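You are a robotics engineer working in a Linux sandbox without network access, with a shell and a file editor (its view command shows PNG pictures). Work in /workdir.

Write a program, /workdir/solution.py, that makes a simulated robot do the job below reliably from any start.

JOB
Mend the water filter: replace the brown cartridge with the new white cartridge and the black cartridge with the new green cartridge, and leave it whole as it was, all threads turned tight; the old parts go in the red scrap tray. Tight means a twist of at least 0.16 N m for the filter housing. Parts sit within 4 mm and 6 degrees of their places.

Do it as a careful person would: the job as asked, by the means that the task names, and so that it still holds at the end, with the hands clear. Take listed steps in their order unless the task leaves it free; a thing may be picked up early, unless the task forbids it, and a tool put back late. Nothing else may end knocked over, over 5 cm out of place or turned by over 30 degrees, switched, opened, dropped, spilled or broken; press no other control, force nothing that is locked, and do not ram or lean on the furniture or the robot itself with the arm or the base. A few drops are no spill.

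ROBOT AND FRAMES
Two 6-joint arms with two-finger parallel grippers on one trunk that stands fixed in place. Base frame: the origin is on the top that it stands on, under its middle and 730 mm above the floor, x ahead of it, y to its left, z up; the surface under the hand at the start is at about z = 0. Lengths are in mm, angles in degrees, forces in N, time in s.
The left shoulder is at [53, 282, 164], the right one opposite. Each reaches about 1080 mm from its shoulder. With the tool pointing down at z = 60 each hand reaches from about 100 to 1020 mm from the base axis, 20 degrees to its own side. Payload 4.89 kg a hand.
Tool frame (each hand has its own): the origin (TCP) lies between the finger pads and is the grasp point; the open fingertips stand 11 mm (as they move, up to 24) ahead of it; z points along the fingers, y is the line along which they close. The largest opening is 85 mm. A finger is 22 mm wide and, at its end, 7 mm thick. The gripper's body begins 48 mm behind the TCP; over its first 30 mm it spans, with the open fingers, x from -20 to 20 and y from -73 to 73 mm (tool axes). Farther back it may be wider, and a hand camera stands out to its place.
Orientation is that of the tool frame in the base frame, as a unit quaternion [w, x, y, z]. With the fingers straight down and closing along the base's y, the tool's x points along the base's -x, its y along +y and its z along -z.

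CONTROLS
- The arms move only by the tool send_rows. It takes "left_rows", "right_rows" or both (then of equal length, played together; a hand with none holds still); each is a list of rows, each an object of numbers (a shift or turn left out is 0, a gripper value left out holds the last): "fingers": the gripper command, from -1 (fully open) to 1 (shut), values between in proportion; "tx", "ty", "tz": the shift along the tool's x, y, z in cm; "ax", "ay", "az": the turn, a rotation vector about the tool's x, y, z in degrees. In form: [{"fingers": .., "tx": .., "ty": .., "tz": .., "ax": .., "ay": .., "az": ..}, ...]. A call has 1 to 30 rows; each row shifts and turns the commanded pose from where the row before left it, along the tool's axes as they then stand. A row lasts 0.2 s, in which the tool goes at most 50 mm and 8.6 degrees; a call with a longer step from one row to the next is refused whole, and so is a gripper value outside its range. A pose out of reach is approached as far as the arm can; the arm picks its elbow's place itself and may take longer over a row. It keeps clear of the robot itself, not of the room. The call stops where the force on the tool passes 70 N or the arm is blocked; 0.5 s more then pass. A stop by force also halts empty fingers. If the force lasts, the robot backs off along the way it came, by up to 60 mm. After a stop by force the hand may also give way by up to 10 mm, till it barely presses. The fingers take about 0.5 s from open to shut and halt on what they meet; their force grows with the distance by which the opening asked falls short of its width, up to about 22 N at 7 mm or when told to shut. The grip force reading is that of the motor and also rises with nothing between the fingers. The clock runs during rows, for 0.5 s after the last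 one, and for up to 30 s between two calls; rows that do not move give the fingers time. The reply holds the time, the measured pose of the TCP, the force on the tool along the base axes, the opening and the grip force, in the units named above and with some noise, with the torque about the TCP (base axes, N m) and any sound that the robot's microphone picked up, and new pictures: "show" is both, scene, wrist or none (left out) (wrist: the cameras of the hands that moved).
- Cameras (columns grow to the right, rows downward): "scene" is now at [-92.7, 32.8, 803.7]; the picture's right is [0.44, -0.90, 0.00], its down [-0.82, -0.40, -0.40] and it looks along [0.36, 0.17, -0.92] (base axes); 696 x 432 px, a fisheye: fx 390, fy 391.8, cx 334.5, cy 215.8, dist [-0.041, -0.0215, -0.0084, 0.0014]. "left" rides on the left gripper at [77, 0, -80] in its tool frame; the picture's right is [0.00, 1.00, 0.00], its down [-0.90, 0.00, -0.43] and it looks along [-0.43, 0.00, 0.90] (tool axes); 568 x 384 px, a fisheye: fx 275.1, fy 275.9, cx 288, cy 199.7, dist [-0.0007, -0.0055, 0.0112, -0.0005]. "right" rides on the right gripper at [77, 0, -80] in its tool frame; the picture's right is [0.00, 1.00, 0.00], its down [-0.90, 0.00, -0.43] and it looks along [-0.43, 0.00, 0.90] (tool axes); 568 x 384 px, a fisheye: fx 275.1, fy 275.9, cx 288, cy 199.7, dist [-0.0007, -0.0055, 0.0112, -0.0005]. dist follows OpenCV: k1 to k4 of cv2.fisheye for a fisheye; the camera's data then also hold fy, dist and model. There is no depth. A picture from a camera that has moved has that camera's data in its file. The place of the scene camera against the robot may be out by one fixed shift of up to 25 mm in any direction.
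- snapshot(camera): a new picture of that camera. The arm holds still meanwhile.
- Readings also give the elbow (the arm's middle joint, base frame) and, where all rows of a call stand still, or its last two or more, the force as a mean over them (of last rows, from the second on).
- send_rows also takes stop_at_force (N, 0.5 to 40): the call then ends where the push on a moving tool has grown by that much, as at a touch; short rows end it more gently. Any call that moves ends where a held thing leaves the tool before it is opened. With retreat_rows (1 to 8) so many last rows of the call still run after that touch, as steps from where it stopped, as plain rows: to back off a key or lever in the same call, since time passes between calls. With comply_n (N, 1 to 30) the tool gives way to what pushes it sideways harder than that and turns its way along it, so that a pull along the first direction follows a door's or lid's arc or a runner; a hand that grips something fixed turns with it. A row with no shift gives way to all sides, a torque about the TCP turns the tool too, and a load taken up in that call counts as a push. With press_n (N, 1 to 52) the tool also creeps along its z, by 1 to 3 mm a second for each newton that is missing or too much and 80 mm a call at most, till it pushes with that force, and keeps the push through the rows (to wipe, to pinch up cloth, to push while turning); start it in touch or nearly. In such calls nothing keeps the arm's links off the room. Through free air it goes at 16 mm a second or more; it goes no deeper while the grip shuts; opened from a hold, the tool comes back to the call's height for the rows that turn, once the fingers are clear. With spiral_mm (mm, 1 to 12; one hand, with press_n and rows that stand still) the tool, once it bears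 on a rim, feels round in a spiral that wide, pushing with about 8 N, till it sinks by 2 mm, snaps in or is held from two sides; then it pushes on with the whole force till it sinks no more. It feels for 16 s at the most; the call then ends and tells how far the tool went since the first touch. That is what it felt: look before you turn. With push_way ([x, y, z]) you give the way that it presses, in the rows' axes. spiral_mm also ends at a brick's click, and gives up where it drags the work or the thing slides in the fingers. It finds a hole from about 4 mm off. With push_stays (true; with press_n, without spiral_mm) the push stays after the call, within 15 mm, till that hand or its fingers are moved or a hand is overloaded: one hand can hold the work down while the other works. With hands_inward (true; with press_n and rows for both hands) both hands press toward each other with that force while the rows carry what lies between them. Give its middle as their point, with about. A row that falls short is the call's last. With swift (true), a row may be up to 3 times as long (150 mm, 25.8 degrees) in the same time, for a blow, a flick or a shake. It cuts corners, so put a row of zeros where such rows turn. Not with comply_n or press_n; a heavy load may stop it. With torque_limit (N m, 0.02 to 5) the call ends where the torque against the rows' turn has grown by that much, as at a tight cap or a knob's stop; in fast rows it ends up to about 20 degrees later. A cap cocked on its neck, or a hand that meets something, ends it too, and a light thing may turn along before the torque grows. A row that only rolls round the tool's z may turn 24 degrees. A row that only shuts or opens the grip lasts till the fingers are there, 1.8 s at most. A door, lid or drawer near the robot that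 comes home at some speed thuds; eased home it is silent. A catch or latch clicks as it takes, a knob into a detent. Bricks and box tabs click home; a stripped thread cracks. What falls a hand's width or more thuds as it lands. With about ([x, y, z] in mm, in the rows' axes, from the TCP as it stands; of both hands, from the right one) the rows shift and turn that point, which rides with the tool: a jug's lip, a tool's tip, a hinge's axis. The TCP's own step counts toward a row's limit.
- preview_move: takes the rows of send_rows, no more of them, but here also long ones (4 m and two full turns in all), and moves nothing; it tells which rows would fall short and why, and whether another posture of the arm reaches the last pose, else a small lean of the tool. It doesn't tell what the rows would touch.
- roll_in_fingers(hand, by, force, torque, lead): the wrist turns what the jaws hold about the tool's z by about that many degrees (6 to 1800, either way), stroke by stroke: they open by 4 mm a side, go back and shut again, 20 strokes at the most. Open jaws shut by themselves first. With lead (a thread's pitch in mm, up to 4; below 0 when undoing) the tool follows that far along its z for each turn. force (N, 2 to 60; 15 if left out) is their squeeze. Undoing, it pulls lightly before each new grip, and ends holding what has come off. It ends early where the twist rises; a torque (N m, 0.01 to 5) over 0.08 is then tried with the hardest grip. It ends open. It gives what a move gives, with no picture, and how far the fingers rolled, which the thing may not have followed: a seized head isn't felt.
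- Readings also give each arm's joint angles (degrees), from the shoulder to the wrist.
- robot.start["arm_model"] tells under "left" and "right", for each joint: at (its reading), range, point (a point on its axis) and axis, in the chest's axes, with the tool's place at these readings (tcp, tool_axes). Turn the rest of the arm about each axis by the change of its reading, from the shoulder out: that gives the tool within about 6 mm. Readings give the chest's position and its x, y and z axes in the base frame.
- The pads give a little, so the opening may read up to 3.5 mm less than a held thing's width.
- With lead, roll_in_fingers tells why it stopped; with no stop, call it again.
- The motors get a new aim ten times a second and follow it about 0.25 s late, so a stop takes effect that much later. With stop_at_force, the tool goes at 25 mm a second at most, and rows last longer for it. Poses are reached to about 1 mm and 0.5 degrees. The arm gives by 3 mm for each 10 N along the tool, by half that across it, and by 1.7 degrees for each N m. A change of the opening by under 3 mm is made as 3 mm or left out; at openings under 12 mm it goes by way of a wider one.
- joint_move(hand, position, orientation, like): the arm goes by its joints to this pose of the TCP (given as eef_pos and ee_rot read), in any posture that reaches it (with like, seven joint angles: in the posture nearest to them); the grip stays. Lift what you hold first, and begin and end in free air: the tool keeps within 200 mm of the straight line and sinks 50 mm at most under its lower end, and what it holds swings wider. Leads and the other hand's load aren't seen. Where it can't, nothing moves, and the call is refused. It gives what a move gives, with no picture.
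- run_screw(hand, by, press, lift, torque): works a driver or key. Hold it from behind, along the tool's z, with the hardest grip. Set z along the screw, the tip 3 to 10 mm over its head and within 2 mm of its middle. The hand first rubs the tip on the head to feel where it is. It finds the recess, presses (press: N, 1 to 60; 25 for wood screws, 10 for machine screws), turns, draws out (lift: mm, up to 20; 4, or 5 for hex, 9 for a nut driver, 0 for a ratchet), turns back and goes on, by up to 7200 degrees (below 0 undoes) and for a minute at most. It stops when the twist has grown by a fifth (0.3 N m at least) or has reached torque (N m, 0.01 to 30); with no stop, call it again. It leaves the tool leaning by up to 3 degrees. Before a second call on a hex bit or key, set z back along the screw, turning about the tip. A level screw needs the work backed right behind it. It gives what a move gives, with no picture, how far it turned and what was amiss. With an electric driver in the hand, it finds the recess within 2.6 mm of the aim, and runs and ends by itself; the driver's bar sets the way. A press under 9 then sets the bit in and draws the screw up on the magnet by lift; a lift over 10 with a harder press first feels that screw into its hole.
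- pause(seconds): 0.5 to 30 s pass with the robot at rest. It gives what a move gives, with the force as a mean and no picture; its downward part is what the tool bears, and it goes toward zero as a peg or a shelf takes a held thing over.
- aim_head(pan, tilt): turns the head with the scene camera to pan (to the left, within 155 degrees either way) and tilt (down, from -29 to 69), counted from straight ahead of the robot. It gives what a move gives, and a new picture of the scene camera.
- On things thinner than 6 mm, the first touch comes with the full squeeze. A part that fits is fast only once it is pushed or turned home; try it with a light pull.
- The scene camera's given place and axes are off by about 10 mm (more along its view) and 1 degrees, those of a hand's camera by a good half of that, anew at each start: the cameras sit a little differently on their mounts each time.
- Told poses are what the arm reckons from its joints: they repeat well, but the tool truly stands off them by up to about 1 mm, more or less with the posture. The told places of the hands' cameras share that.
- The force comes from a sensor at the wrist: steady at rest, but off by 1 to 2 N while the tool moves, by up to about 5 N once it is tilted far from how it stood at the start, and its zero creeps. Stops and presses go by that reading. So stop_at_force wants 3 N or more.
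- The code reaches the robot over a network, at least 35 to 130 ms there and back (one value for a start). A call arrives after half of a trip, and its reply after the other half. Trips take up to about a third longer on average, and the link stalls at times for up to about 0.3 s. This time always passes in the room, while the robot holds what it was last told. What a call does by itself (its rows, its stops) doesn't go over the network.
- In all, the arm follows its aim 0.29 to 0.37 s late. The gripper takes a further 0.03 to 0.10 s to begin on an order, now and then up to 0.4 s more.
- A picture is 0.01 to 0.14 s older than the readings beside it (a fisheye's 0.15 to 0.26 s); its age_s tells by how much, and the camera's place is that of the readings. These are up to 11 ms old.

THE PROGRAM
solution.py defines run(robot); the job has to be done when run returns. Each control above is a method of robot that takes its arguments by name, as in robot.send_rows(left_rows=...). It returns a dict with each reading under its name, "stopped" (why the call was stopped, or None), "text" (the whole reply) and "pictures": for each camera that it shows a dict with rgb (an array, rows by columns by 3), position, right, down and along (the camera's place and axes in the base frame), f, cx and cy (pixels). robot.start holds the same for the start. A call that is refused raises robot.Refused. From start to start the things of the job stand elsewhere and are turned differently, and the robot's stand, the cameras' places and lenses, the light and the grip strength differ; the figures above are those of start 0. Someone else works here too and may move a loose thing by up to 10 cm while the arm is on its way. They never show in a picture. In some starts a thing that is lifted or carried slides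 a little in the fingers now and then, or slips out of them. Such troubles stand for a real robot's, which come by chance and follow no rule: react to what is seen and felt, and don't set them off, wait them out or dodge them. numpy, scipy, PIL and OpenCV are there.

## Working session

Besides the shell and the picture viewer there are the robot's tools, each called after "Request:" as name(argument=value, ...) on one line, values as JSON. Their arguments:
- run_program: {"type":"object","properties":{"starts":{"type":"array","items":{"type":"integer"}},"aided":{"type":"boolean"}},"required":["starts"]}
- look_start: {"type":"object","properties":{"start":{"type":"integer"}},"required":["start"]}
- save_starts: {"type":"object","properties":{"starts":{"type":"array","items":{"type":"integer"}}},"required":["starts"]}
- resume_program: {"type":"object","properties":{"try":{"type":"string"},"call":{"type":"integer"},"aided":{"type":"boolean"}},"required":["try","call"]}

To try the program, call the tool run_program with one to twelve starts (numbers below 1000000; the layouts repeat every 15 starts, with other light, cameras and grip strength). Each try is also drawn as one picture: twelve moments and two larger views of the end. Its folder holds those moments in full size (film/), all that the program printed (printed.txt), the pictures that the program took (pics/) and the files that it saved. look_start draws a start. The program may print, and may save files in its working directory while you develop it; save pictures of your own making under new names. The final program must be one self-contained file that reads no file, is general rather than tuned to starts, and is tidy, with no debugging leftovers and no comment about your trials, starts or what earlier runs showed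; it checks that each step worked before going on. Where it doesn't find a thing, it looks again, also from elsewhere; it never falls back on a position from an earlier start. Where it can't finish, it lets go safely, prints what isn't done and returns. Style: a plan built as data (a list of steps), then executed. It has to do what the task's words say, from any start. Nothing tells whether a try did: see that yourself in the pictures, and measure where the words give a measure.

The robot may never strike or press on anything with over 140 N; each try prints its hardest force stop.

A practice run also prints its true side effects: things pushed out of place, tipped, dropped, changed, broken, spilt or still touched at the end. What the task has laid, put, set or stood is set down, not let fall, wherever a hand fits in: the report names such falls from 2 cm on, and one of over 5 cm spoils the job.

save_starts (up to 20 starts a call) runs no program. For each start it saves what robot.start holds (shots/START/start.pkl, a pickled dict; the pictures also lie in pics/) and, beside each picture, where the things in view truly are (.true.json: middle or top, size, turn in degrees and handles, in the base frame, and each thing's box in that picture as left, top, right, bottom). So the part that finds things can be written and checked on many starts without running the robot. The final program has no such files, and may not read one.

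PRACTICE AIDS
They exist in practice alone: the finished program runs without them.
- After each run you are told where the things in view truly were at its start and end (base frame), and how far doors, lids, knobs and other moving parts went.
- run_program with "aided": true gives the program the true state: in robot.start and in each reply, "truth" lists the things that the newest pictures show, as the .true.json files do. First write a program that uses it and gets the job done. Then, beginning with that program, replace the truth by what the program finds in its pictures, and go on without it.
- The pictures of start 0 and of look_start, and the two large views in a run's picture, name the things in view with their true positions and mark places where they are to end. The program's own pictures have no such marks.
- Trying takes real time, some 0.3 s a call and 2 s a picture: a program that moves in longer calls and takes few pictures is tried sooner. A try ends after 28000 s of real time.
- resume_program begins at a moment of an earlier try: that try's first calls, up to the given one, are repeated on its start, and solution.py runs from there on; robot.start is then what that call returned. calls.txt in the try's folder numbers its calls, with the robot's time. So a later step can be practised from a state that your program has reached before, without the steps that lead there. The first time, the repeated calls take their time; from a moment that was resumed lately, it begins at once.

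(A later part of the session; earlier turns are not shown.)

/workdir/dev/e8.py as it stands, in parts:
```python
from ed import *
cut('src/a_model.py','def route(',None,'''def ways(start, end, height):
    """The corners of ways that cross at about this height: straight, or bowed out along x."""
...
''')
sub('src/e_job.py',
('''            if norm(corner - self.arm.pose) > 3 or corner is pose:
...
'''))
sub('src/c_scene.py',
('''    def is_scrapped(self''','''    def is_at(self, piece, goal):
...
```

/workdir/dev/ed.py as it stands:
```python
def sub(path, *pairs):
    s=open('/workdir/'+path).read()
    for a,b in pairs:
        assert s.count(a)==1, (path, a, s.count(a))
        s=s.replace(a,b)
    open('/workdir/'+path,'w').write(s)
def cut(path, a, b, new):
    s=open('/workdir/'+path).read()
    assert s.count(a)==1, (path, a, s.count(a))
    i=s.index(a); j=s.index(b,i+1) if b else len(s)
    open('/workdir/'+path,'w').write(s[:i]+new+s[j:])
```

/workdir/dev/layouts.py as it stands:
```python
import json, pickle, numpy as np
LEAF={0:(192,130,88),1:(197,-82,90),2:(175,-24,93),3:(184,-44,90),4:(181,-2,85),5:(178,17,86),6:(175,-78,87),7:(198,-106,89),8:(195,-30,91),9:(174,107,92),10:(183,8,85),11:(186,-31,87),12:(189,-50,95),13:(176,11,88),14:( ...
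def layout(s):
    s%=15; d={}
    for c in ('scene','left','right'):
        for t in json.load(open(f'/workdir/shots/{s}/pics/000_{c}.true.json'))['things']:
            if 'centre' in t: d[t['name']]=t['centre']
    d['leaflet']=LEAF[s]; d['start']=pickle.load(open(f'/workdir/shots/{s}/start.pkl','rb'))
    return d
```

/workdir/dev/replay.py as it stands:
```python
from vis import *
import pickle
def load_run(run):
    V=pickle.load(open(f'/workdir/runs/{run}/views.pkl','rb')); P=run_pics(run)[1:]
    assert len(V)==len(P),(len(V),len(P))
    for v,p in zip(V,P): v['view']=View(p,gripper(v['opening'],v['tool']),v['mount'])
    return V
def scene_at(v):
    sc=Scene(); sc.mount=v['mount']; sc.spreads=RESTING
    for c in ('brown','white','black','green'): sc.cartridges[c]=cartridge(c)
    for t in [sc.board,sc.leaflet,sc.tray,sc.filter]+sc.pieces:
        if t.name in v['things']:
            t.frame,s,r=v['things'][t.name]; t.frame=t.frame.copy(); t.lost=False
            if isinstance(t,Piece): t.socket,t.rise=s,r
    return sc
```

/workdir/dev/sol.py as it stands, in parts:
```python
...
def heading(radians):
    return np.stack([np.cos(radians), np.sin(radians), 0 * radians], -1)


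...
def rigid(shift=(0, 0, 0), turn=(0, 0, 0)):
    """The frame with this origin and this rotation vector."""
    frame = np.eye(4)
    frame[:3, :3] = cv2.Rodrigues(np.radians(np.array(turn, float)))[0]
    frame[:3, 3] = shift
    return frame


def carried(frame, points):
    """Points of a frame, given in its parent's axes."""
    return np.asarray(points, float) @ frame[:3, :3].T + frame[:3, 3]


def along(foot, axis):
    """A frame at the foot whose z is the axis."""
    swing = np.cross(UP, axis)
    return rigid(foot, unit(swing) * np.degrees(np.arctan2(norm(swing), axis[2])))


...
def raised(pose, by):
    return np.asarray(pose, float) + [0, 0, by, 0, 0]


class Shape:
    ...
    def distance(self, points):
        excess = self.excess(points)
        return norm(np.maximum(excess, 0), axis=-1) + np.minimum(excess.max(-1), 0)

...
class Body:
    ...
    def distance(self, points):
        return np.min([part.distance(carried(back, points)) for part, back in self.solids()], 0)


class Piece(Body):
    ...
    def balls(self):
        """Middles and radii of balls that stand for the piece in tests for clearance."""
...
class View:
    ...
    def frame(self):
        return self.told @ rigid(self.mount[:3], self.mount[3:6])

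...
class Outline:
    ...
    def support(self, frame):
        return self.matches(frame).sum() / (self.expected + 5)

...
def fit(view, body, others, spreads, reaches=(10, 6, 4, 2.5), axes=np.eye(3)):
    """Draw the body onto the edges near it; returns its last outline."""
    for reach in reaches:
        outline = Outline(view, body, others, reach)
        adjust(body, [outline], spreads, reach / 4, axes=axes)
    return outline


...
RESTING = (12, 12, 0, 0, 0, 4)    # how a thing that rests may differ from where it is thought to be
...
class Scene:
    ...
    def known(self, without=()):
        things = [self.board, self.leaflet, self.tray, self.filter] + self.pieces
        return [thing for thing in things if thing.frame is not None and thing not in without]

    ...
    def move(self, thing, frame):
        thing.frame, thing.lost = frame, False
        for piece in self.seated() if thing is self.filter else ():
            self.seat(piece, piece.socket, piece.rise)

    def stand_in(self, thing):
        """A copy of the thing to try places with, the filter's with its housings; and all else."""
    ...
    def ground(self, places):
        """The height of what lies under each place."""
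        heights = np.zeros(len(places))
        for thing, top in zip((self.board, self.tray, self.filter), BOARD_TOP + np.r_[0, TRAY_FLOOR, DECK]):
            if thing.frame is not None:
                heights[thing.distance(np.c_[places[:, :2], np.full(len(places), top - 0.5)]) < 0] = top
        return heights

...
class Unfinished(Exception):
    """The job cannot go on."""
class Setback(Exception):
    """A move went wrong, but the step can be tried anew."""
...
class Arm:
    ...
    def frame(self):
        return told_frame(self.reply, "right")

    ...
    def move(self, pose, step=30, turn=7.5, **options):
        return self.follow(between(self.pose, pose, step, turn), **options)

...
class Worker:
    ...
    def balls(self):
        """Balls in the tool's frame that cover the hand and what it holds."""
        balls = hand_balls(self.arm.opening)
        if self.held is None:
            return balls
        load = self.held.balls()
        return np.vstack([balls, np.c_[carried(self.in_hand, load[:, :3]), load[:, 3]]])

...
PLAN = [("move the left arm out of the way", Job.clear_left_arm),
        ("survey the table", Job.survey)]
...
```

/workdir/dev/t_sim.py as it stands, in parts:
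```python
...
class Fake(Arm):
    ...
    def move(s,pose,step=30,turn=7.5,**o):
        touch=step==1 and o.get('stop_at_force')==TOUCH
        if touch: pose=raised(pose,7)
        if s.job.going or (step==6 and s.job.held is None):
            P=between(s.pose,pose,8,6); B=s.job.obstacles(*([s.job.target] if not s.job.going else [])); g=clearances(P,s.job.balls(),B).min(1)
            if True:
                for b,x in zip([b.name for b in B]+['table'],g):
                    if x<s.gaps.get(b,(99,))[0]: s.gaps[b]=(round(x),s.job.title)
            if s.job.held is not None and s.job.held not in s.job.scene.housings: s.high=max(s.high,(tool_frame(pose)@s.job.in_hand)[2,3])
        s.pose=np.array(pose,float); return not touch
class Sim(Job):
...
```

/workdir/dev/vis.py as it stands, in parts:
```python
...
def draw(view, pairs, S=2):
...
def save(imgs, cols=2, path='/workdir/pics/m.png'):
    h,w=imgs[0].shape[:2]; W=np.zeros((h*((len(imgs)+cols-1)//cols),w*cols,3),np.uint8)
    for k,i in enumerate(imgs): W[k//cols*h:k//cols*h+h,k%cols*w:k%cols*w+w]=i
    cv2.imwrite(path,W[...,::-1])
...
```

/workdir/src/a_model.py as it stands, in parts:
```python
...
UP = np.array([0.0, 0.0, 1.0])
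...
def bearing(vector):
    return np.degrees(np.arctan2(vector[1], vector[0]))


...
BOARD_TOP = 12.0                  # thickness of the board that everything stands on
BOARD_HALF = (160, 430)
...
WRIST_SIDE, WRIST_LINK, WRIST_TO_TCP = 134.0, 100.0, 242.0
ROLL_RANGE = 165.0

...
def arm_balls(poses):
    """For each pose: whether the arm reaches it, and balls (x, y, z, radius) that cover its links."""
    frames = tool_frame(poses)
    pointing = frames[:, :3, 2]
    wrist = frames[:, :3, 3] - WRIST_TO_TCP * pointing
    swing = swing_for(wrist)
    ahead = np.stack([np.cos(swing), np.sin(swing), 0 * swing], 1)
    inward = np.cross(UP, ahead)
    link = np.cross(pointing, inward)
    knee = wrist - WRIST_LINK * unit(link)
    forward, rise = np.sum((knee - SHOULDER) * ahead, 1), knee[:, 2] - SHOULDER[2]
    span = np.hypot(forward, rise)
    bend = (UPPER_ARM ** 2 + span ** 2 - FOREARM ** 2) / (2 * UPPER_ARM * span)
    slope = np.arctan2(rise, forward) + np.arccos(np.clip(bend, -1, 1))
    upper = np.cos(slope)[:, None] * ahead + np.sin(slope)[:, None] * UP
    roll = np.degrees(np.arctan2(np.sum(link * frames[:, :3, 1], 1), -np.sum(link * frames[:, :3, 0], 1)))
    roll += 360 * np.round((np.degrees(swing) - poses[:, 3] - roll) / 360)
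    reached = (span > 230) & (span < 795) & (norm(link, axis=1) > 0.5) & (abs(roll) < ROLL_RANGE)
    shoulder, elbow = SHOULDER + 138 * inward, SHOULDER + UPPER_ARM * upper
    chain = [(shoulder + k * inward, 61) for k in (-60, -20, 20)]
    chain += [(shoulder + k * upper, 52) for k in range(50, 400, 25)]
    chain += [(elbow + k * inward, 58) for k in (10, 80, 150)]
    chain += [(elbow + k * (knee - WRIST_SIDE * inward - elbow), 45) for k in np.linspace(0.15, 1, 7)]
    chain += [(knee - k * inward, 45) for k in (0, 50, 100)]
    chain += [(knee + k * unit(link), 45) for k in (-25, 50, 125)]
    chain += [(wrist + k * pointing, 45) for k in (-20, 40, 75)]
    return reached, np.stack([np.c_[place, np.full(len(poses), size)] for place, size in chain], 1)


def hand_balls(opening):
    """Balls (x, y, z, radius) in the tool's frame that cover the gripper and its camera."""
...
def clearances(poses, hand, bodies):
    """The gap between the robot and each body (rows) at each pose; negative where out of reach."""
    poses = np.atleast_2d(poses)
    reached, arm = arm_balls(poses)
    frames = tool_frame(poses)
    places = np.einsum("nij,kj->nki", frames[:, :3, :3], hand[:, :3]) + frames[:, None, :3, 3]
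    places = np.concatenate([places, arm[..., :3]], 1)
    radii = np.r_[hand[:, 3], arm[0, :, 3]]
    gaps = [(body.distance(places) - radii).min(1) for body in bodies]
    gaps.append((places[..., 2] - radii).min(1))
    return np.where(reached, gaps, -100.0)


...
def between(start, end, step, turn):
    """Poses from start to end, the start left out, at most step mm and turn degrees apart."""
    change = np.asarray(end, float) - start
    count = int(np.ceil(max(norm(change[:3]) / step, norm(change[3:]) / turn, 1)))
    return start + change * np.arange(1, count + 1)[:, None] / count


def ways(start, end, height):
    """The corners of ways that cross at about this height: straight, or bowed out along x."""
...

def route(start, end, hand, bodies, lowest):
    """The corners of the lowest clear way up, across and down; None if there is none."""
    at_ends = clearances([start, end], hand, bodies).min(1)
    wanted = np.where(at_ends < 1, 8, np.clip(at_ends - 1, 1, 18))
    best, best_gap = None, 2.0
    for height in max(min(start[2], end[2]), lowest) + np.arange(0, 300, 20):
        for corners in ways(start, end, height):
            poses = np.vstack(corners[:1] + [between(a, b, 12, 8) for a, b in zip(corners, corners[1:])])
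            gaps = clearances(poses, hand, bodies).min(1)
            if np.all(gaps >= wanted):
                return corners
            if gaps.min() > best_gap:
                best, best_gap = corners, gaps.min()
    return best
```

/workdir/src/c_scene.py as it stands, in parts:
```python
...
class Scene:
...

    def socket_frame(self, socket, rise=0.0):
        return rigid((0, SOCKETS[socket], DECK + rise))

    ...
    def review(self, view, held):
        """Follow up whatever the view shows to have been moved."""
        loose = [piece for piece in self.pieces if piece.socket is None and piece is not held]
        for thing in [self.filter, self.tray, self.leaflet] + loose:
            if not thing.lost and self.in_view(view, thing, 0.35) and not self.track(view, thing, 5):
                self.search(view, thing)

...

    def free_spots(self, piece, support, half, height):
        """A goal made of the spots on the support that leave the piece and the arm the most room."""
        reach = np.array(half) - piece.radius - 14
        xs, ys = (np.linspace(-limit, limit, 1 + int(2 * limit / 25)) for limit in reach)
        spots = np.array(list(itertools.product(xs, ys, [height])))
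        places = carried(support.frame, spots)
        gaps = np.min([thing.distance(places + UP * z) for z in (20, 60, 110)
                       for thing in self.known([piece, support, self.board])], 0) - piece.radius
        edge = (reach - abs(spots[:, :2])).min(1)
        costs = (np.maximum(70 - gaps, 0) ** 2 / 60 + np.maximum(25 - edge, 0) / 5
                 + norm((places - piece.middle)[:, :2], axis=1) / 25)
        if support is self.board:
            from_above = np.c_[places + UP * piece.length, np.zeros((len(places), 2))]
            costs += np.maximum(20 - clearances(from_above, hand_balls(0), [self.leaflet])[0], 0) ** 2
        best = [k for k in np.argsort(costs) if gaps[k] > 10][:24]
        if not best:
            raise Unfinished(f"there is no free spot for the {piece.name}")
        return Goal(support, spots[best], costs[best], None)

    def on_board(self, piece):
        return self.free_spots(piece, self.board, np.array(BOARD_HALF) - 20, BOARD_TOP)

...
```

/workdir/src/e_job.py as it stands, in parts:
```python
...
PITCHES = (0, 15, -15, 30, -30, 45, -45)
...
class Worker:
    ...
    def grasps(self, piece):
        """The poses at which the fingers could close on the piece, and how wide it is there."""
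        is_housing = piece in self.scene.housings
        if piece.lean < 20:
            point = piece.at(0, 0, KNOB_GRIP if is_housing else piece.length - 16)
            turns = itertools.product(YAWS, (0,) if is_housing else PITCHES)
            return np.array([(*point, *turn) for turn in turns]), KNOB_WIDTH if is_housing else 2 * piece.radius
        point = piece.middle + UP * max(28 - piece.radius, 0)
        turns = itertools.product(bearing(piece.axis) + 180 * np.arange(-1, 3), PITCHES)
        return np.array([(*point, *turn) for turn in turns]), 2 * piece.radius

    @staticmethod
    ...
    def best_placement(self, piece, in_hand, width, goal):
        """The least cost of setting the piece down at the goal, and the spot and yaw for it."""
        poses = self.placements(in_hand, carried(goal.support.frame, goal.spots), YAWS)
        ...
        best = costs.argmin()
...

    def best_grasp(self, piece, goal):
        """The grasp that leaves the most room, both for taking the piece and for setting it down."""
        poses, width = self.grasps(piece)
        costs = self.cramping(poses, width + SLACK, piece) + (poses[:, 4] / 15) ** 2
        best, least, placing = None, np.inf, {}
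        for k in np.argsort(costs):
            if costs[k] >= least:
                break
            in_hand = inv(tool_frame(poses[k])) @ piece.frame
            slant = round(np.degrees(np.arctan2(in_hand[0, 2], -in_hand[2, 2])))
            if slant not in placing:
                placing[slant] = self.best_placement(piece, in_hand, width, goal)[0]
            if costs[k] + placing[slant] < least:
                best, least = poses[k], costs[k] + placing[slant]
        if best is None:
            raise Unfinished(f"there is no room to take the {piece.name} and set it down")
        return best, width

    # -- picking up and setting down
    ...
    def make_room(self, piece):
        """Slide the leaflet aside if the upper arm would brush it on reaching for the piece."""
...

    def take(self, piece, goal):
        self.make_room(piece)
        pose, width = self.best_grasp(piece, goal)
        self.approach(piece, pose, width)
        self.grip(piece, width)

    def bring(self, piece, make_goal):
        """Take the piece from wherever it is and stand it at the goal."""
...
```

View /workdir/pics/m.png

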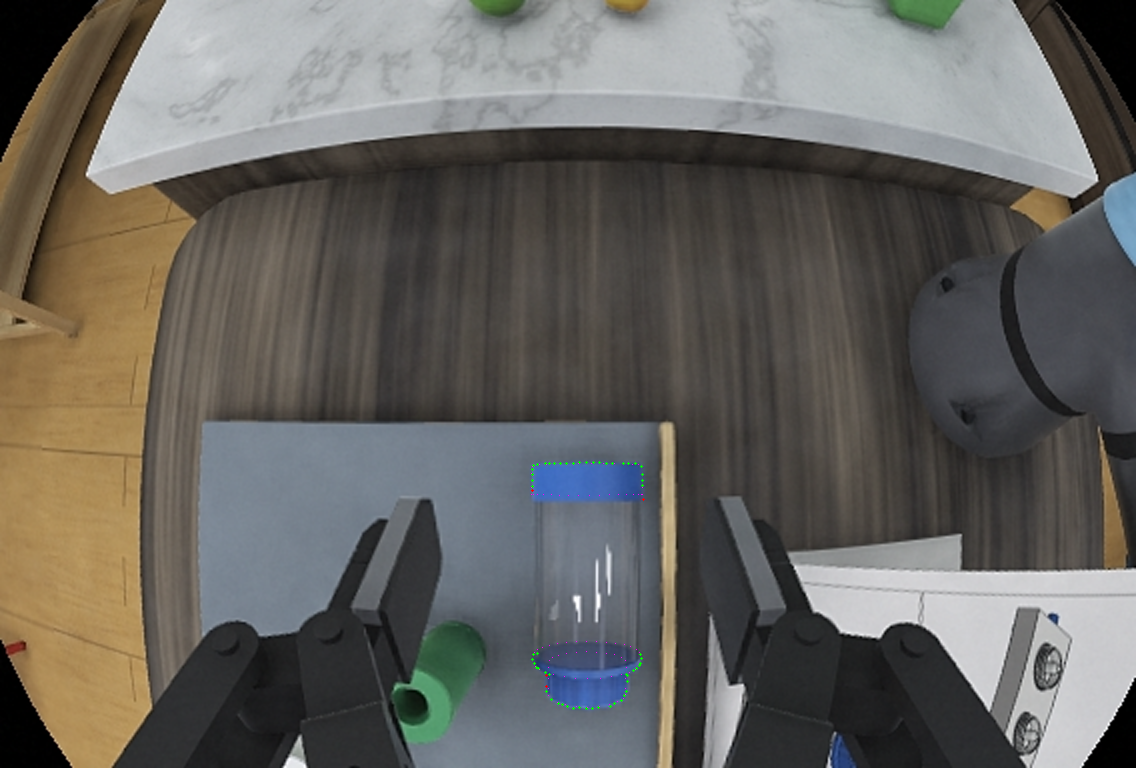

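```bash
cd /workdir/dev && python3 - <<'EOF'
from ed import *
sub('src/a_model.py',
('ROLL_RANGE = 165.0','ROLL_RANGE = 172.0'),
('''    """For each pose: whether the arm reaches it, and balls (x, y, z, radius) that cover its links."""''',
 '''    """For each pose: the reach left to spare, and balls (x, y, z, radius) that cover the links."""'''),
('''    reached = (span > 230) & (span < 795) & (norm(link, axis=1) > 0.5) & (abs(roll) < ROLL_RANGE)
''','''    spare = np.min([span - 220, 805 - span, 150 * (norm(link, axis=1) - 0.45), 2 * (ROLL_RANGE - abs(roll))], 0)
'''),
('    return reached, np.stack(','    return spare, np.stack('),
('''    """The gap between the robot and each body (rows) at each pose; negative where out of reach."""''',
 '''    """At each pose (columns): the gaps to each body and to the table, and the reach to spare."""'''),
('    reached, arm = arm_balls(poses)','    spare, arm = arm_balls(poses)'),
('''    gaps.append((places[..., 2] - radii).min(1))
    return np.where(reached, gaps, -100.0)''','''    return np.array(gaps + [(places[..., 2] - radii).min(1), spare])'''),
)
cut('src/a_model.py','def route(',None,'''def route(start, end, hand, bodies, lowest):
    """The corners of the lowest roomy way up, across and down; else of the least cramped, if any."""
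    at_start, at_end = clearances([start, end], hand, bodies).T
    wanted = np.r_[np.clip(np.minimum(at_start, at_end) - 1, 4, 18)[:-1], 2]
    least = np.minimum(at_start - 2, 2)
    best, best_lack = None, np.inf
    for height in max(min(start[2], end[2]), lowest) + np.arange(0, 300, 20):
        for corners in ways(start, end, height):
            poses = np.vstack(corners[:1] + [between(a, b, 12, 8) for a, b in zip(corners, corners[1:])])
            gaps = clearances(poses, hand, bodies).min(1)
            lack = norm(np.maximum(wanted - gaps, 0))
            if lack == 0:
                return corners
            if lack < best_lack and np.all(gaps >= least):
                best, best_lack = corners, lack
    return best
''')
sub('src/c_scene.py',('hand_balls(0), [self.leaflet])[0], 0) ** 2','hand_balls(0), [self.leaflet]).min(0), 0) ** 2'))
sub('src/e_job.py',
('''        point = piece.middle + UP * max(28 - piece.radius, 0)
        turns = itertools.product(bearing(piece.axis) + 180 * np.arange(-1, 3), PITCHES)
        return np.array([(*point, *turn) for turn in turns]), 2 * piece.radius
''','''        points = piece.middle + UP * max(28 - piece.radius, 0) + np.outer((0, 20, -20), piece.axis)
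        choices = itertools.product(points, bearing(piece.axis) + 180 * np.arange(-1, 2), PITCHES)
        return np.array([(*point, *turn) for point, *turn in choices]), 2 * piece.radius
'''),
('''        """The grasp that leaves the most room, both for taking the piece and for setting it down."""''',
 '''        """The grasp, if any, that leaves the most room for taking the piece and setting it down."""'''),
('''            slant = round(np.degrees(np.arctan2(in_hand[0, 2], -in_hand[2, 2])))
            if slant not in placing:
                placing[slant] = self.best_placement(piece, in_hand, width, goal)[0]
            if costs[k] + placing[slant] < least:
                best, least = poses[k], costs[k] + placing[slant]
        if best is None:
            raise Unfinished(f"there is no room to take the {piece.name} and set it down")
        return best, width
''','''            hold = tuple(np.round(in_hand[:3, 3] / 5))
            if hold not in placing:
                placing[hold] = self.best_placement(piece, in_hand, width, goal)[0]
            if costs[k] + placing[hold] < least:
                best, least = poses[k], costs[k] + placing[hold]
        return best, width
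'''),
('''    def take(self, piece, goal):
        self.make_room(piece)
        pose, width = self.best_grasp(piece, goal)
''','''    def shift_neighbour(self, piece):
        """Stand the nearest loose piece that can be taken somewhere else."""
        loose = [other for other in self.scene.loose(piece) if norm(other.middle - piece.middle) < 170]
        for other in sorted(loose, key=lambda other: norm(other.middle - piece.middle)):
            if self.best_grasp(other, self.scene.on_board(other))[0] is not None:
                return self.bring(other, lambda _: self.scene.on_board(other, away_from=piece))
        raise Unfinished(f"there is no room to take the {piece.name} and set it down")

    def take(self, piece, goal):
        self.make_room(piece)
        pose, width = self.best_grasp(piece, goal)
        if pose is None:
            self.shift_neighbour(piece)
            raise Setback(f"there was no room to take the {piece.name}")
'''),
)
sub('src/c_scene.py',
('''    def socket_frame(self''','''    def loose(self, *without):
        return [piece for piece in self.pieces if piece.socket is None and piece not in without]

    def socket_frame(self'''),
('''        loose = [piece for piece in self.pieces if piece.socket is None and piece is not held]
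        for thing in [self.filter, self.tray, self.leaflet] + loose:''','''        for thing in [self.filter, self.tray, self.leaflet] + self.loose(held):'''),
('def free_spots(self, piece, support, half, height):','def free_spots(self, piece, support, half, height, away_from=None):'),
('''        best = [k for k in np.argsort(costs) if gaps[k] > 10][:24]''','''        if away_from is not None:
            costs += np.maximum(200 - norm(places - away_from.middle, axis=1), 0)
        best = [k for k in np.argsort(costs) if gaps[k] > 10][:24]'''),
('''    def on_board(self, piece):
        return self.free_spots(piece, self.board, np.array(BOARD_HALF) - 20, BOARD_TOP)''','''    def on_board(self, piece, away_from=None):
        return self.free_spots(piece, self.board, np.array(BOARD_HALF) - 20, BOARD_TOP, away_from)'''),
)
sub('dev/t_sim.py',("for b,x in zip([b.name for b in B]+['table'],g):","for b,x in zip([b.name for b in B]+['table','reach'],g):"))
EOF
./build.sh dev/debug.py dev/x_mishap.py;  (timeout 280 python3 t_sim.py 0 1 2 3 4 5 6 7 21 > /tmp/a.txt 2>&1 & timeout 280 python3 t_sim.py 8 9 10 11 12 13 14 26 36 > /tmp/b.txt 2>&1; wait); cat /tmp/a.txt /tmp/b.txt | cut -c1-260
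```

```text
1719 solution.py
0 ok [592.0, -331.0] [461.0, -173.0] [] high 97 {'scrap tray': (9, 'put the black cart')}  6s
1 ok [510.0, -181.0] [445.0, -237.0] [] high 97 {'scrap tray': (10, 'put the black cart')}  6s
2 ok [609.0, -250.0] [460.0, -279.0] [] high 97 {'scrap tray': (10, 'put the black cart')}  6s
3 ok [616.0, -319.0] [380.0, -140.0] [(60, 'white', [[406.0, -311.0]]), -60] high 124 {'scrap tray': (9, 'put the black cart')}  6s
4 ok [424.0, -292.0] [607.0, -252.0] [] high 97 {'scrap tray': (10, 'put the black cart')}  6s
5 ok [593.0, -82.0] [485.0, -206.0] [] high 104 {'scrap tray': (10, 'put the black cart')}  7s
6 ok [516.0, -449.0] [612.0, -255.0] [(80, 'white', [[378.0, -285.0]]), -80] high 97 {'leaflet': (9, 'fit the white cart'), 'scrap tray': (10, 'put the black cart')}  5s
7 ok [532.0, -321.0] [432.0, -267.0] [] high 140 {'scrap tray': (9, 'put the black cart')}  6s
21 ok [ 479. -442.] [ 613. -212.] [(80, 'white', [[378.0, -285.0]]), -80] high 97 {'leaflet': (9, 'fit the white cart'), 'scrap tray': (10, 'put the black cart')}  5s
8 ok [579.0, -297.0] [571.0, -33.0] [] high 97 {'scrap tray': (9, 'put the black cart')}  6s
9 ok [534.0, -398.0] [573.0, -114.0] [] high 97 {'scrap tray': (9, 'put the black cart')}  6s
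10 ok [435.0, -245.0] [438.0, -183.0] [] high 104 {'scrap tray': (10, 'put the black cart')}  6s
11 ok [608.0, -323.0] [462.0, -192.0] [(40, 'white', [[406.0, -287.0]]), -40] high 97 {'leaflet': (9, 'put the black cart'), 'scrap tray': (10, 'put the black cart')}  7s
12 ok [514.0, -208.0] [379.0, 93.0] [] high 97 {'scrap tray': (10, 'put the black cart')}  6s
13 ok [501.0, -241.0] [591.0, -228.0] [] high 104 {'scrap tray': (10, 'put the black cart')}  6s
14 ok [386.0, -202.0] [606.0, -414.0] [(40, 'green', [[406.0, -311.0]]), -40] high 97 {'scrap tray': (9, 'put the black cart')}  6s
26 ok [ 564. -337.] [ 519. -230.] [(40, 'white', [[406.0, -211.0]]), -40] high 97 {'leaflet': (9, 'put the black cart'), 'scrap tray': (10, 'put the black cart')}  7s
36 ok [ 533. -394.] [ 537. -307.] [(100, 'white', [[378.0, -285.0]]), -100] high 97 {'leaflet': (9, 'fit the white cart'), 'scrap tray': (9, 'put the black cart')}  5s
```

```bash
cd /workdir/dev && cat > t_rand.py <<'EOF'
"""ideal kinematic runs with jitter, and (odd seeds) a piece that falls over somewhere"""
from t_sim import *
def rand(k):
    rng=np.random.default_rng(k); d=layout(k); J=lambda s,n=2: rng.uniform(-s,s,n)
    for n in ('white','green'): d[n+' cartridge']=np.array(d[n+' cartridge'][:2])+J(4)
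    d['leaflet']=np.array(d['leaflet'])+np.r_[J(6),J(1.5,1)]
    j=Sim(d); sc=j.scene
    for t in (sc.board,sc.filter,sc.tray): sc.move(t,rigid((*J(3),0))@t.frame@rigid(turn=(0,0,J(1,1)[0])))
    j.arm.rebase=lambda: setattr(j.arm,'pose',j.arm.pose+np.r_[J(1,3),J(0.4,1),J(0.3,1)])
    fall=rng.integers(2,11) if k%2 else -1; note=''
    lift=j.lift
    def mlift(p):
        nonlocal fall,note
        lift(p)
        if j.n!=fall: return
        fall=-1; base=j.arm.pose[:2]
        for _ in range(200):
            a=rng.uniform(0,7); q=base+J(110); ax=heading(np.array(a)); z=sc.ground(np.array([[*q,0]]))[0]
            p.frame=along(np.r_[q,z+p.radius]-ax*p.length/2,ax); B=p.balls(); P=carried(p.frame,B[:,:3])
            if z<20 and all((o.distance(P)-B[:,3]).min()>-1.5 for o in sc.known([p])): break
        note=f'{p.name} lies at {q.round()} {np.degrees(a):.0f}'
        j.held=None; j.arm.pose=raised(j.arm.pose,10); raise Setback('slipped')
    j.lift=mlift
    t=time.process_time(); res='ok'; out=io.StringIO()
    with contextlib.redirect_stdout(out):
        for j.n,(j.title,step,*a) in enumerate(PLAN):
            try: getattr(j,step.__name__)(*a)
            except (Unfinished,Setback) as e: res=f'FAIL {j.title[:30]}: {e}'; break
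    print(k,k%15,res,note,[p if isinstance(p,int) else p[:2] for p in j.pushes] or '','high %.0f'%j.arm.high,{k:(v[0],v[1][:18]) for k,v in j.arm.gaps.items() if v[0]<4},[l[14:40] for l in out.getvalue().split('\n') if l and 'slipped' not in l][:2] or '','%.0fs'%(time.process_time()-t),flush=True)
if __name__=='__main__':
    for k in range(*map(int,sys.argv[1:])): rand(k)
EOF
cp sol.py /tmp/sol_snapshot.py; (nohup python3 t_rand.py 0 200 > /tmp/rand1.txt 2>&1 &) ; sleep 45; cat /tmp/rand1.txt | cut -c1-250
```

```text
0 0 ok   high 97 {}  7s
1 1 ok housing 2 lies at [ 607. -139.] 51 [(80, 'housi'), -80] high 97 {}  11s
2 2 ok   high 97 {}  7s
3 3 ok green cartridge lies at [ 374. -155.] 132 [(60, 'white'), -60] high 124 {}  8s
4 4 ok   high 97 {}  6s
```

Request:
run_program(starts=[45,46,53,54,55], aided=true)

```text
start 45: the program ran to its end; ended at 778 s after 472 calls; force stops 0; side effects: none; picture: runs/021_start45/film.png
truly, at the start (base frame, mm): white cartridge middle [592.0, -331.0, 60.0], turned -174.0 degrees; green cartridge middle [461.0, -173.0, 60.0], turned -120.0 degrees; pink cartridge middle [475.0, 125.0, 96.0], turned 90.0 degrees; filter housing middle [475.0, -55.0, 111.0], turned 90.0 degrees; filter housing middle [475.0, 35.0, 111.0], turned 90.0 degrees; filter housing middle [475.0, 125.0, 111.0], turned 90.0 degrees; brown cartridge middle [475.0, -55.0, 96.0], turned 90.0 degrees; black cartridge middle [475.0, 35.0, 96.0], turned 90.0 degrees; purifier scrap top [475.0, 370.0, 16.0], turned 90.0 degrees; red scrap tray middle [475.0, 370.0, 30.0], turned 90.0 degrees; water filter base middle [475.0, 56.0, 75.0], turned 90.0 degrees; grey board middle [475.0, 55.0, 10.0], turned 90.0 degrees
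truly, at the end (base frame, mm): white cartridge middle [474.0, -55.0, 96.0], turned 168.0 degrees; green cartridge middle [475.0, 35.0, 96.0], turned -125.0 degrees; pink cartridge middle [475.0, 124.0, 96.0], turned 90.0 degrees; filter housing middle [475.0, -56.0, 111.0], turned -164.0 degrees; filter housing middle [475.0, 34.0, 111.0], turned -165.0 degrees; filter housing middle [475.0, 124.0, 111.0], turned 90.0 degrees; brown cartridge middle [461.0, 355.0, 64.0], turned 76.0 degrees; black cartridge middle [540.0, 328.0, 64.0], turned -87.0 degrees; purifier scrap top [475.0, 370.0, 16.0], turned 90.0 degrees; water filter base middle [475.0, 56.0, 75.0], turned 90.0 degrees; filter leaflet middle [192.0, 130.0, 133.0], turned 88.0 degrees; grey board middle [475.0, 55.0, 10.0], turned 90.0 degrees
Trying again: the white cartridge slipped out of the fingers
Trying again: the white cartridge did not go right down
The filter is mended.

start 46: the program ran to its end; ended at 223 s after 110 calls; force stops 0; side effects: none; picture: runs/021_start46/film.png
truly, at the start (base frame, mm): white cartridge middle [510.0, -181.0, 60.0], turned -112.0 degrees; green cartridge middle [445.0, -237.0, 60.0], turned 92.0 degrees; pink cartridge middle [475.0, 125.0, 96.0], turned 90.0 degrees; filter housing middle [475.0, -55.0, 111.0], turned 90.0 degrees; filter housing middle [475.0, 35.0, 111.0], turned 90.0 degrees; filter housing middle [475.0, 125.0, 111.0], turned 90.0 degrees; brown cartridge middle [475.0, -55.0, 96.0], turned 90.0 degrees; black cartridge middle [475.0, 35.0, 96.0], turned 90.0 degrees; purifier scrap top [475.0, 370.0, 16.0], turned 90.0 degrees; red scrap tray middle [475.0, 370.0, 30.0], turned 90.0 degrees; water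 filter base middle [475.0, 56.0, 75.0], turned 90.0 degrees; grey board middle [475.0, 55.0, 10.0], turned 90.0 degrees
truly, at the end (base frame, mm): white cartridge middle [510.0, -181.0, 60.0], turned -112.0 degrees; green cartridge middle [445.0, -237.0, 60.0], turned 92.0 degrees; pink cartridge middle [475.0, 125.0, 96.0], turned 90.0 degrees; filter housing middle [376.0, -287.0, 41.0], turned 179.0 degrees; filter housing middle [475.0, 35.0, 111.0], turned 90.0 degrees; filter housing middle [475.0, 125.0, 111.0], turned 90.0 degrees; brown cartridge middle [475.0, -55.0, 96.0], turned 90.0 degrees; black cartridge middle [475.0, 35.0, 96.0], turned 90.0 degrees; purifier scrap top [475.0, 370.0, 16.0], turned 90.0 degrees; filter leaflet middle [197.0, -82.0, 133.0], turned 90.0 degrees; water filter base middle [475.0, 56.0, 75.0], turned 90.0 degrees; grey board middle [475.0, 55.0, 10.0], turned 90.0 degrees
truly, parts that move: herb spinner crank turns from 0 (shut) to 360 (open) degrees: -0 at the start, -0 to -0 on the way, -0 at the end
Trying again: the housing 1 slipped out of the fingers
Trying again: the housing 1 is not where it was
Trying again: the housing 1 is not where it was
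Trying again: the housing 1 is not where it was
Trying again: the housing 1 is not where it was
Could not unscrew the housing of the brown cartridge and stand it by: the housing 1 is not where it was.
Not done: unscrew the housing of the brown cartridge and stand it by; put the brown cartridge in the scrap tray; fit the white cartridge; put the housing over the white cartridge; tighten the housing of the white cartridge; unscrew the housing of the black cartridge and stand it by; put the black cartridge in the scrap tray; fit the green cartridge; put the housing over the green cartridge; tighten the housing of the green cartridge; put the leaflet back if it was slid aside; take the hand clear and look the work over.

start 53: the program ran to its end; ended at 767 s after 389 calls; force stops 0; side effects: purifier spent2 was dropped, not set down; picture: runs/021_start53/film.png
truly, at the start (base frame, mm): white cartridge middle [579.0, -297.0, 60.0], turned -145.0 degrees; green cartridge middle [571.0, -33.0, 60.0], turned -9.0 degrees; pink cartridge middle [475.0, 25.0, 96.0], turned 90.0 degrees; filter housing middle [475.0, -155.0, 111.0], turned 90.0 degrees; filter housing middle [475.0, -65.0, 111.0], turned 90.0 degrees; filter housing middle [475.0, 25.0, 111.0], turned 90.0 degrees; brown cartridge middle [475.0, -155.0, 96.0], turned 90.0 degrees; black cartridge middle [475.0, -65.0, 96.0], turned 90.0 degrees; purifier scrap top [475.0, 270.0, 16.0], turned 90.0 degrees; red scrap tray middle [475.0, 270.0, 30.0], turned 90.0 degrees; water filter base middle [475.0, -44.0, 75.0], turned 90.0 degrees; grey board middle [475.0, -45.0, 10.0], turned 90.0 degrees
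truly, at the end (base frame, mm): white cartridge middle [473.0, -155.0, 96.0], turned -11.0 degrees; green cartridge middle [571.0, -33.0, 60.0], turned -9.0 degrees; pink cartridge middle [474.0, 25.0, 96.0], turned 90.0 degrees; filter housing middle [473.0, -155.0, 111.0], turned -161.0 degrees; filter housing middle [408.0, -311.0, 75.0], turned -171.0 degrees; filter housing middle [474.0, 25.0, 111.0], turned 90.0 degrees; brown cartridge middle [463.0, 256.0, 64.0], turned 89.0 degrees; black cartridge middle [360.0, -62.0, 30.0], turned -153.0 degrees; purifier scrap top [475.0, 270.0, 16.0], turned 90.0 degrees; water filter base middle [474.0, -43.0, 75.0], turned 90.0 degrees; filter leaflet middle [187.0, -36.0, 133.0], turned 91.0 degrees; grey board middle [475.0, -45.0, 10.0], turned 90.0 degrees
Trying again: the white cartridge does not stand where it was put
Trying again: the white cartridge is not where it was
Trying again: the white cartridge is not where it was
Trying again: the black cartridge slipped out of the fingers
Trying again: the black cartridge is not where it was
Trying again: the black cartridge is not where it was
Trying again: the black cartridge is not where it was
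Trying again: the black cartridge is not where it was
Could not put the black cartridge in the scrap tray: the black cartridge is not where it was.
Not done: put the black cartridge in the scrap tray; fit the green cartridge; put the housing over the green cartridge; tighten the housing of the green cartridge; put the leaflet back if it was slid aside; take the hand clear and look the work over.

start 54: the program ran to its end; ended at 720 s after 437 calls; force stops 0; side effects: none; picture: runs/021_start54/film.png
truly, at the start (base frame, mm): white cartridge middle [534.0, -398.0, 60.0], turned -76.0 degrees; green cartridge middle [573.0, -114.0, 60.0], turned 133.0 degrees; pink cartridge middle [475.0, 75.0, 96.0], turned 90.0 degrees; filter housing middle [475.0, -105.0, 111.0], turned 90.0 degrees; filter housing middle [475.0, -15.0, 111.0], turned 90.0 degrees; filter housing middle [475.0, 75.0, 111.0], turned 90.0 degrees; brown cartridge middle [475.0, -105.0, 96.0], turned 90.0 degrees; black cartridge middle [475.0, -15.0, 96.0], turned 90.0 degrees; purifier scrap top [475.0, 320.0, 16.0], turned 90.0 degrees; filter leaflet middle [174.0, 107.0, 133.0], turned 92.0 degrees; water filter base middle [475.0, 6.0, 75.0], turned 90.0 degrees; grey board middle [475.0, 5.0, 10.0], turned 90.0 degrees; red scrap tray middle [475.0, 320.0, 30.0], turned 90.0 degrees
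truly, at the end (base frame, mm): white cartridge middle [472.0, -107.0, 96.0], turned -76.0 degrees; green cartridge middle [473.0, -17.0, 96.0], turned -6.0 degrees; pink cartridge middle [474.0, 74.0, 96.0], turned 89.0 degrees; filter housing middle [472.0, -106.0, 111.0], turned -161.0 degrees; filter housing middle [473.0, -16.0, 111.0], turned -164.0 degrees; filter housing middle [474.0, 74.0, 111.0], turned 89.0 degrees; brown cartridge middle [461.0, 305.0, 64.0], turned 89.0 degrees; black cartridge middle [542.0, 277.0, 64.0], turned 150.0 degrees; purifier scrap top [475.0, 320.0, 16.0], turned 90.0 degrees; water filter base middle [473.0, 6.0, 75.0], turned 89.0 degrees; filter leaflet middle [175.0, 107.0, 133.0], turned 92.0 degrees; grey board middle [475.0, 5.0, 10.0], turned 90.0 degrees
Trying again: the green cartridge slipped out of the fingers
The filter is mended.

start 55: the program ran to its end; ended at 707 s after 418 calls; force stops 0; side effects: none; picture: runs/021_start55/film.png
truly, at the start (base frame, mm): white cartridge middle [435.0, -245.0, 60.0], turned 93.0 degrees; green cartridge middle [438.0, -183.0, 60.0], turned -15.0 degrees; pink cartridge middle [475.0, 125.0, 96.0], turned 90.0 degrees; filter housing middle [475.0, -55.0, 111.0], turned 90.0 degrees; filter housing middle [475.0, 35.0, 111.0], turned 90.0 degrees; filter housing middle [475.0, 125.0, 111.0], turned 90.0 degrees; brown cartridge middle [475.0, -55.0, 96.0], turned 90.0 degrees; black cartridge middle [475.0, 35.0, 96.0], turned 90.0 degrees; purifier scrap top [475.0, 370.0, 16.0], turned 90.0 degrees; water filter base middle [475.0, 56.0, 75.0], turned 90.0 degrees; red scrap tray middle [475.0, 370.0, 30.0], turned 90.0 degrees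; grey board middle [475.0, 55.0, 10.0], turned 90.0 degrees; filter leaflet middle [174.0, -16.0, 133.0], turned 85.0 degrees
truly, at the end (base frame, mm): white cartridge middle [473.0, -57.0, 96.0], turned 83.0 degrees; green cartridge middle [473.0, 33.0, 96.0], turned 0.0 degrees; pink cartridge middle [475.0, 124.0, 96.0], turned 90.0 degrees; filter housing middle [474.0, -56.0, 111.0], turned -148.0 degrees; filter housing middle [474.0, 34.0, 111.0], turned -147.0 degrees; filter housing middle [475.0, 124.0, 111.0], turned 90.0 degrees; brown cartridge middle [412.0, 328.0, 64.0], turned 150.0 degrees; black cartridge middle [407.0, 412.0, 64.0], turned 90.0 degrees; purifier scrap top [475.0, 370.0, 16.0], turned 90.0 degrees; water filter base middle [474.0, 55.0, 75.0], turned 90.0 degrees; filter leaflet middle [174.0, -16.0, 133.0], turned 85.0 degrees; grey board middle [475.0, 55.0, 10.0], turned 90.0 degrees
Trying again: the white cartridge slipped out of the fingers
The filter is mended.
```

```bash
cd /workdir/runs && grep -n -A60 "===== fit the white" 021_start53/log.txt | grep -v "> t.*F \[" | tail -38 | cut -c1-170; sed -n '/white cartridge does not stand/,/===== put the housing/p' 021_start53/log.txt | grep "track\|confirm\|search\|picture\|!!" | cut -c1-170 | head -40; echo; sed -n '/########/,$p' 021_start53/log.txt | grep "track\|confirm\|search\|picture\|!!\|best_g" | cut -c1-170 | head -24; echo;  sed -n '/########/,$p' 021_start46/log.txt | grep "track\|confirm\|search\|picture\|!!\|best_g" | cut -c1-170 | head -20
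```

```text
133:===== fit the white cartridge t 166.6 cpu 10
134-BRING white cartridge function
135-  FIND
136-  best_grasp white cartridge Goal -> ([ 579.6 -293.5   91.   120.    30. ], 38) cpu 0.1
137-  APPROACH white cartridge [ 579.6 -293.5   91.   120.    30. ] 38
139-    TRAVEL [ 579.6 -293.5  146.   120.    30. ]
144-    > t179.2 picture [ 579.8 -293.5  146.7 -240.1   30.4]
145-    track white cartridge True n80 s0.67 [ 579.6 -297.    59.5] d [-0.1 -3.5  0. ] err [ 0.6 -0.  -0.5] tilt 0 lean 0.0 rise -36.0
146-    confirm white cartridge True n80 s0.67 [ 579.6 -297.    59.5] d [ 0. -0.  0.] err [ 0.6 -0.  -0.5] tilt 0 lean 0.0 rise -36.0
148-    > t184.6 picture [ 580.1 -296.6   90.7 -240.    30.3]
149-    confirm white cartridge True n76 s0.83 [ 579.7 -296.5   59.5] d [0.1 0.5 0. ] err [ 0.7  0.5 -0.5] tilt 0 lean 0.0 rise -36.0
150-  GRIP white cartridge 38
152-  LIFT white cartridge
154-    > t190.6 picture [ 579.9 -296.3  118.5 -239.8   30.3]
155-    track_held white cartridge None n59 s0.83 (still n58 s0.46) [ 579.5 -296.3   87.3] d [0. 0. 0.] err [-0.5 -0.3 -0.7] tilt 1 lean 0.1 rise -36.0
156-  SET_DOWN white cartridge Goal
157-    TRAVEL [ 475.  -154.3  175.7 -105.    30.4]
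163-    > t205.9 picture [ 475.9 -154.   175.2 -105.1   30.8]
164-    track_held white cartridge None n19 s0.50 (still n22 s0.26) [ 476.1 -154.   144. ] d [0. 0. 0.] err [ 0.1  0.  -0. ] tilt 0 lean 0.4 rise -36.0
165-    track filter True n181 s0.78 [473.6 -65.1  12. ] d [-0.9 -0.6  0. ] err [-1.6 -0.1] tilt 0 yaw 90.0 yaw 0.5
168-    RELEASE
171-  > t219.3 picture [ 474.  -155.4  181.6 -105.1   30.9]
172-  track filter True n214 s0.77 [473.6 -65.1  12. ] d [-0. -0.  0.] err [-1.6 -0.1] tilt 0 yaw 90.0 yaw 0.6
173-  confirm white cartridge False n11 s0.44 [ 474.6 -155.1   95.5] d [ 0.3 -0.   0. ] err [ 0.6 -0.1 -0.5] tilt 0 lean 0.0 rise 0.0
174-  BACK_OFF
175-    RELEASE
178-  FIND white cartridge
179-    > t223.8 picture [ 474.  -155.4  229.8 -105.1   30.6]
180-    search View white cartridge -> False cpu 1.8
181-    TRAVEL [430. -60. 430.   0.   5.]
184-    > t231.7 picture [430.2 -61.6 430.5  -0.    5. ]
185-    search View white cartridge -> False cpu 1.9
186-    TRAVEL [ 410. -280.  400.    0.    5.]
189-    > t238.1 picture [ 409.9 -281.   399.6   -0.     5. ]
190-    search View white cartridge -> False cpu 1.9
191-    TRAVEL [400.  60. 380.   0.   0.]

  !! set_down Setback the black cartridge slipped out of the fingers
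    > t562.3 picture [ 414.2  -28.9  234.2 -247.8   15. ]
    search View black cartridge -> False cpu 1.8
    > t570.4 picture [430.6 -59.5 430.    0.2   5.2]
    search View black cartridge -> False cpu 1.9
    > t576.8 picture [ 410.2 -279.4  400.6    0.2    5.2]
    search View black cartridge -> False cpu 1.9
    > t583.7 picture [401.   60.9 380.5   0.1   0.2]
    search View black cartridge -> False cpu 2.1
    > t589.9 picture [370.7 -99.  401.4   0.   20.1]
    search View black cartridge -> False cpu 1.9
    > t597.4 picture [ 420.6 -149.7  380.8   89.9   -0. ]
    search View black cartridge -> True cpu 1.8
  best_grasp black cartridge Goal -> ([359.6 -63.7  40.  117.6  45. ], 38) cpu 4.0
    > t612.0 picture [ 360.   -63.3   95.3 -242.5   44.8]
    track black cartridge False n88 s0.34 [359.6 -63.7  31. ] d [0. 0. 0.] err [-0.4 -1.7  1. ] tilt 90 lean 90.0 rise -17.0
    search View black cartridge -> False cpu 1.9
    confirm black cartridge False n88 s0.34 [359.6 -63.7  31. ] d [0. 0. 0.] err [-0.4 -1.7  1. ] tilt 90 lean 90.0 rise -17.0
  !! approach Setback the black cartridge is not where it was
    > t618.5 picture [ 360.1  -63.1  150.9 -242.5   45.1]
    search View black cartridge -> False cpu 1.8
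    > t627.8 picture [430.4 -60.1 430.6   0.1   5.2]
    search View black cartridge -> False cpu 1.9
    > t634.1 picture [ 410.1 -279.7  401.3    0.1    5.2]

  !! set_down Setback the housing 1 slipped out of the fingers
    > t113.7 picture [ 374.3 -313.1  219.1   90.    35.2]
    search View housing 1 -> True cpu 2.1
  best_grasp housing 1 Goal -> ([ 376.3 -309.2   41.   -91.4  -15. ], 58) cpu 2.3
    > t130.3 picture [ 375.7 -309.1   96.4  -91.5  -15. ]
    track green cartridge True n123 s0.80 [ 447.  -238.1   59.5] d [ 4.  -0.2  0. ] err [ 2.  -1.1 -0.5] tilt 0 lean 0.0 rise -36.0
    confirm housing 1 True n139 s0.66 [ 377.  -288.9   41. ] d [0.2 0.3 0. ] err [ 1.  -1.9  0. ] tilt 90 lean 90.0 rise -7.0
    > t138.0 picture [ 376.9 -308.6   41.3  -91.5  -15. ]
    track housing 1 False n109 s0.44 [ 377.  -288.9   41. ] d [0. 0. 0.] err [ 1.  -1.9  0. ] tilt 90 lean 90.0 rise -7.0
    search View housing 1 -> False cpu 2.1
    confirm housing 1 False n109 s0.44 [ 377.  -288.9   41. ] d [0. 0. 0.] err [ 1.  -1.9  0. ] tilt 90 lean 90.0 rise -7.0
  !! approach Setback the housing 1 is not where it was
    > t144.2 picture [ 376.8 -308.5   96.3  -91.4  -14.5]
    search View housing 1 -> True cpu 2.2
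  best_grasp housing 1 Goal -> ([ 376.5 -309.    41.   -91.7  -15. ], 58) cpu 2.1
    > t156.1 picture [ 376.1 -309.3   96.7  -91.5  -15. ]
    confirm housing 1 True n134 s0.61 [ 377. -289.   41.] d [-0.1  0.1  0. ] err [ 1. -2.  0.] tilt 90 lean 90.0 rise -7.0
    > t161.2 picture [ 376.5 -309.4   41.1  -91.5  -15. ]
    track housing 1 False n107 s0.42 [ 377. -289.   41.] d [0. 0. 0.] err [ 1. -2.  0.] tilt 90 lean 90.0 rise -7.0
    search View housing 1 -> False cpu 2.2
```

```bash
cd /workdir/dev && cat > t_show.py <<'EOF'
"""usage: run:t:name ... -> pics/m.png with the fitted outline"""
from replay import *
imgs=[]; cache={}
for a in sys.argv[1:]:
    run,t,name=a.split(':')
    if run not in cache: cache[run]=load_run(run)
    v=min(cache[run],key=lambda v:abs(v['t']-float(t))); sc=scene_at(v)
    p=[x for x in sc.known() if x.name.startswith(name)][0]; b,o=sc.stand_in(p)
    O=fit(v['view'],b,o,RESTING if getattr(p,'socket',None) is None else (3,3,4,0,0,0)); print(a,O.expected,round(O.support(b.frame),2),round(O.share_in_view,2),b.middle)
    im=draw(v['view'],[(b,o)],2); imgs.append(im[:,168:-168])
save(imgs,2)
EOF
python3 t_show.py 021_start53:219.3:white 021_start53:612:black 021_start46:138:"housing 1" 021_start53:570.4:black
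```

```text
021_start53:219.3:white 11 0.44 0.13 [ 473.63 -157.06   96.87]
021_start53:612:black 88 0.34 0.73 [359.37 -60.89  31.  ]
021_start46:138:housing 1 109 0.44 0.81 [ 377.   -288.33   41.  ]
021_start53:570.4:black 56 0.07 0.77 [480.6  -60.94 144.13]
```

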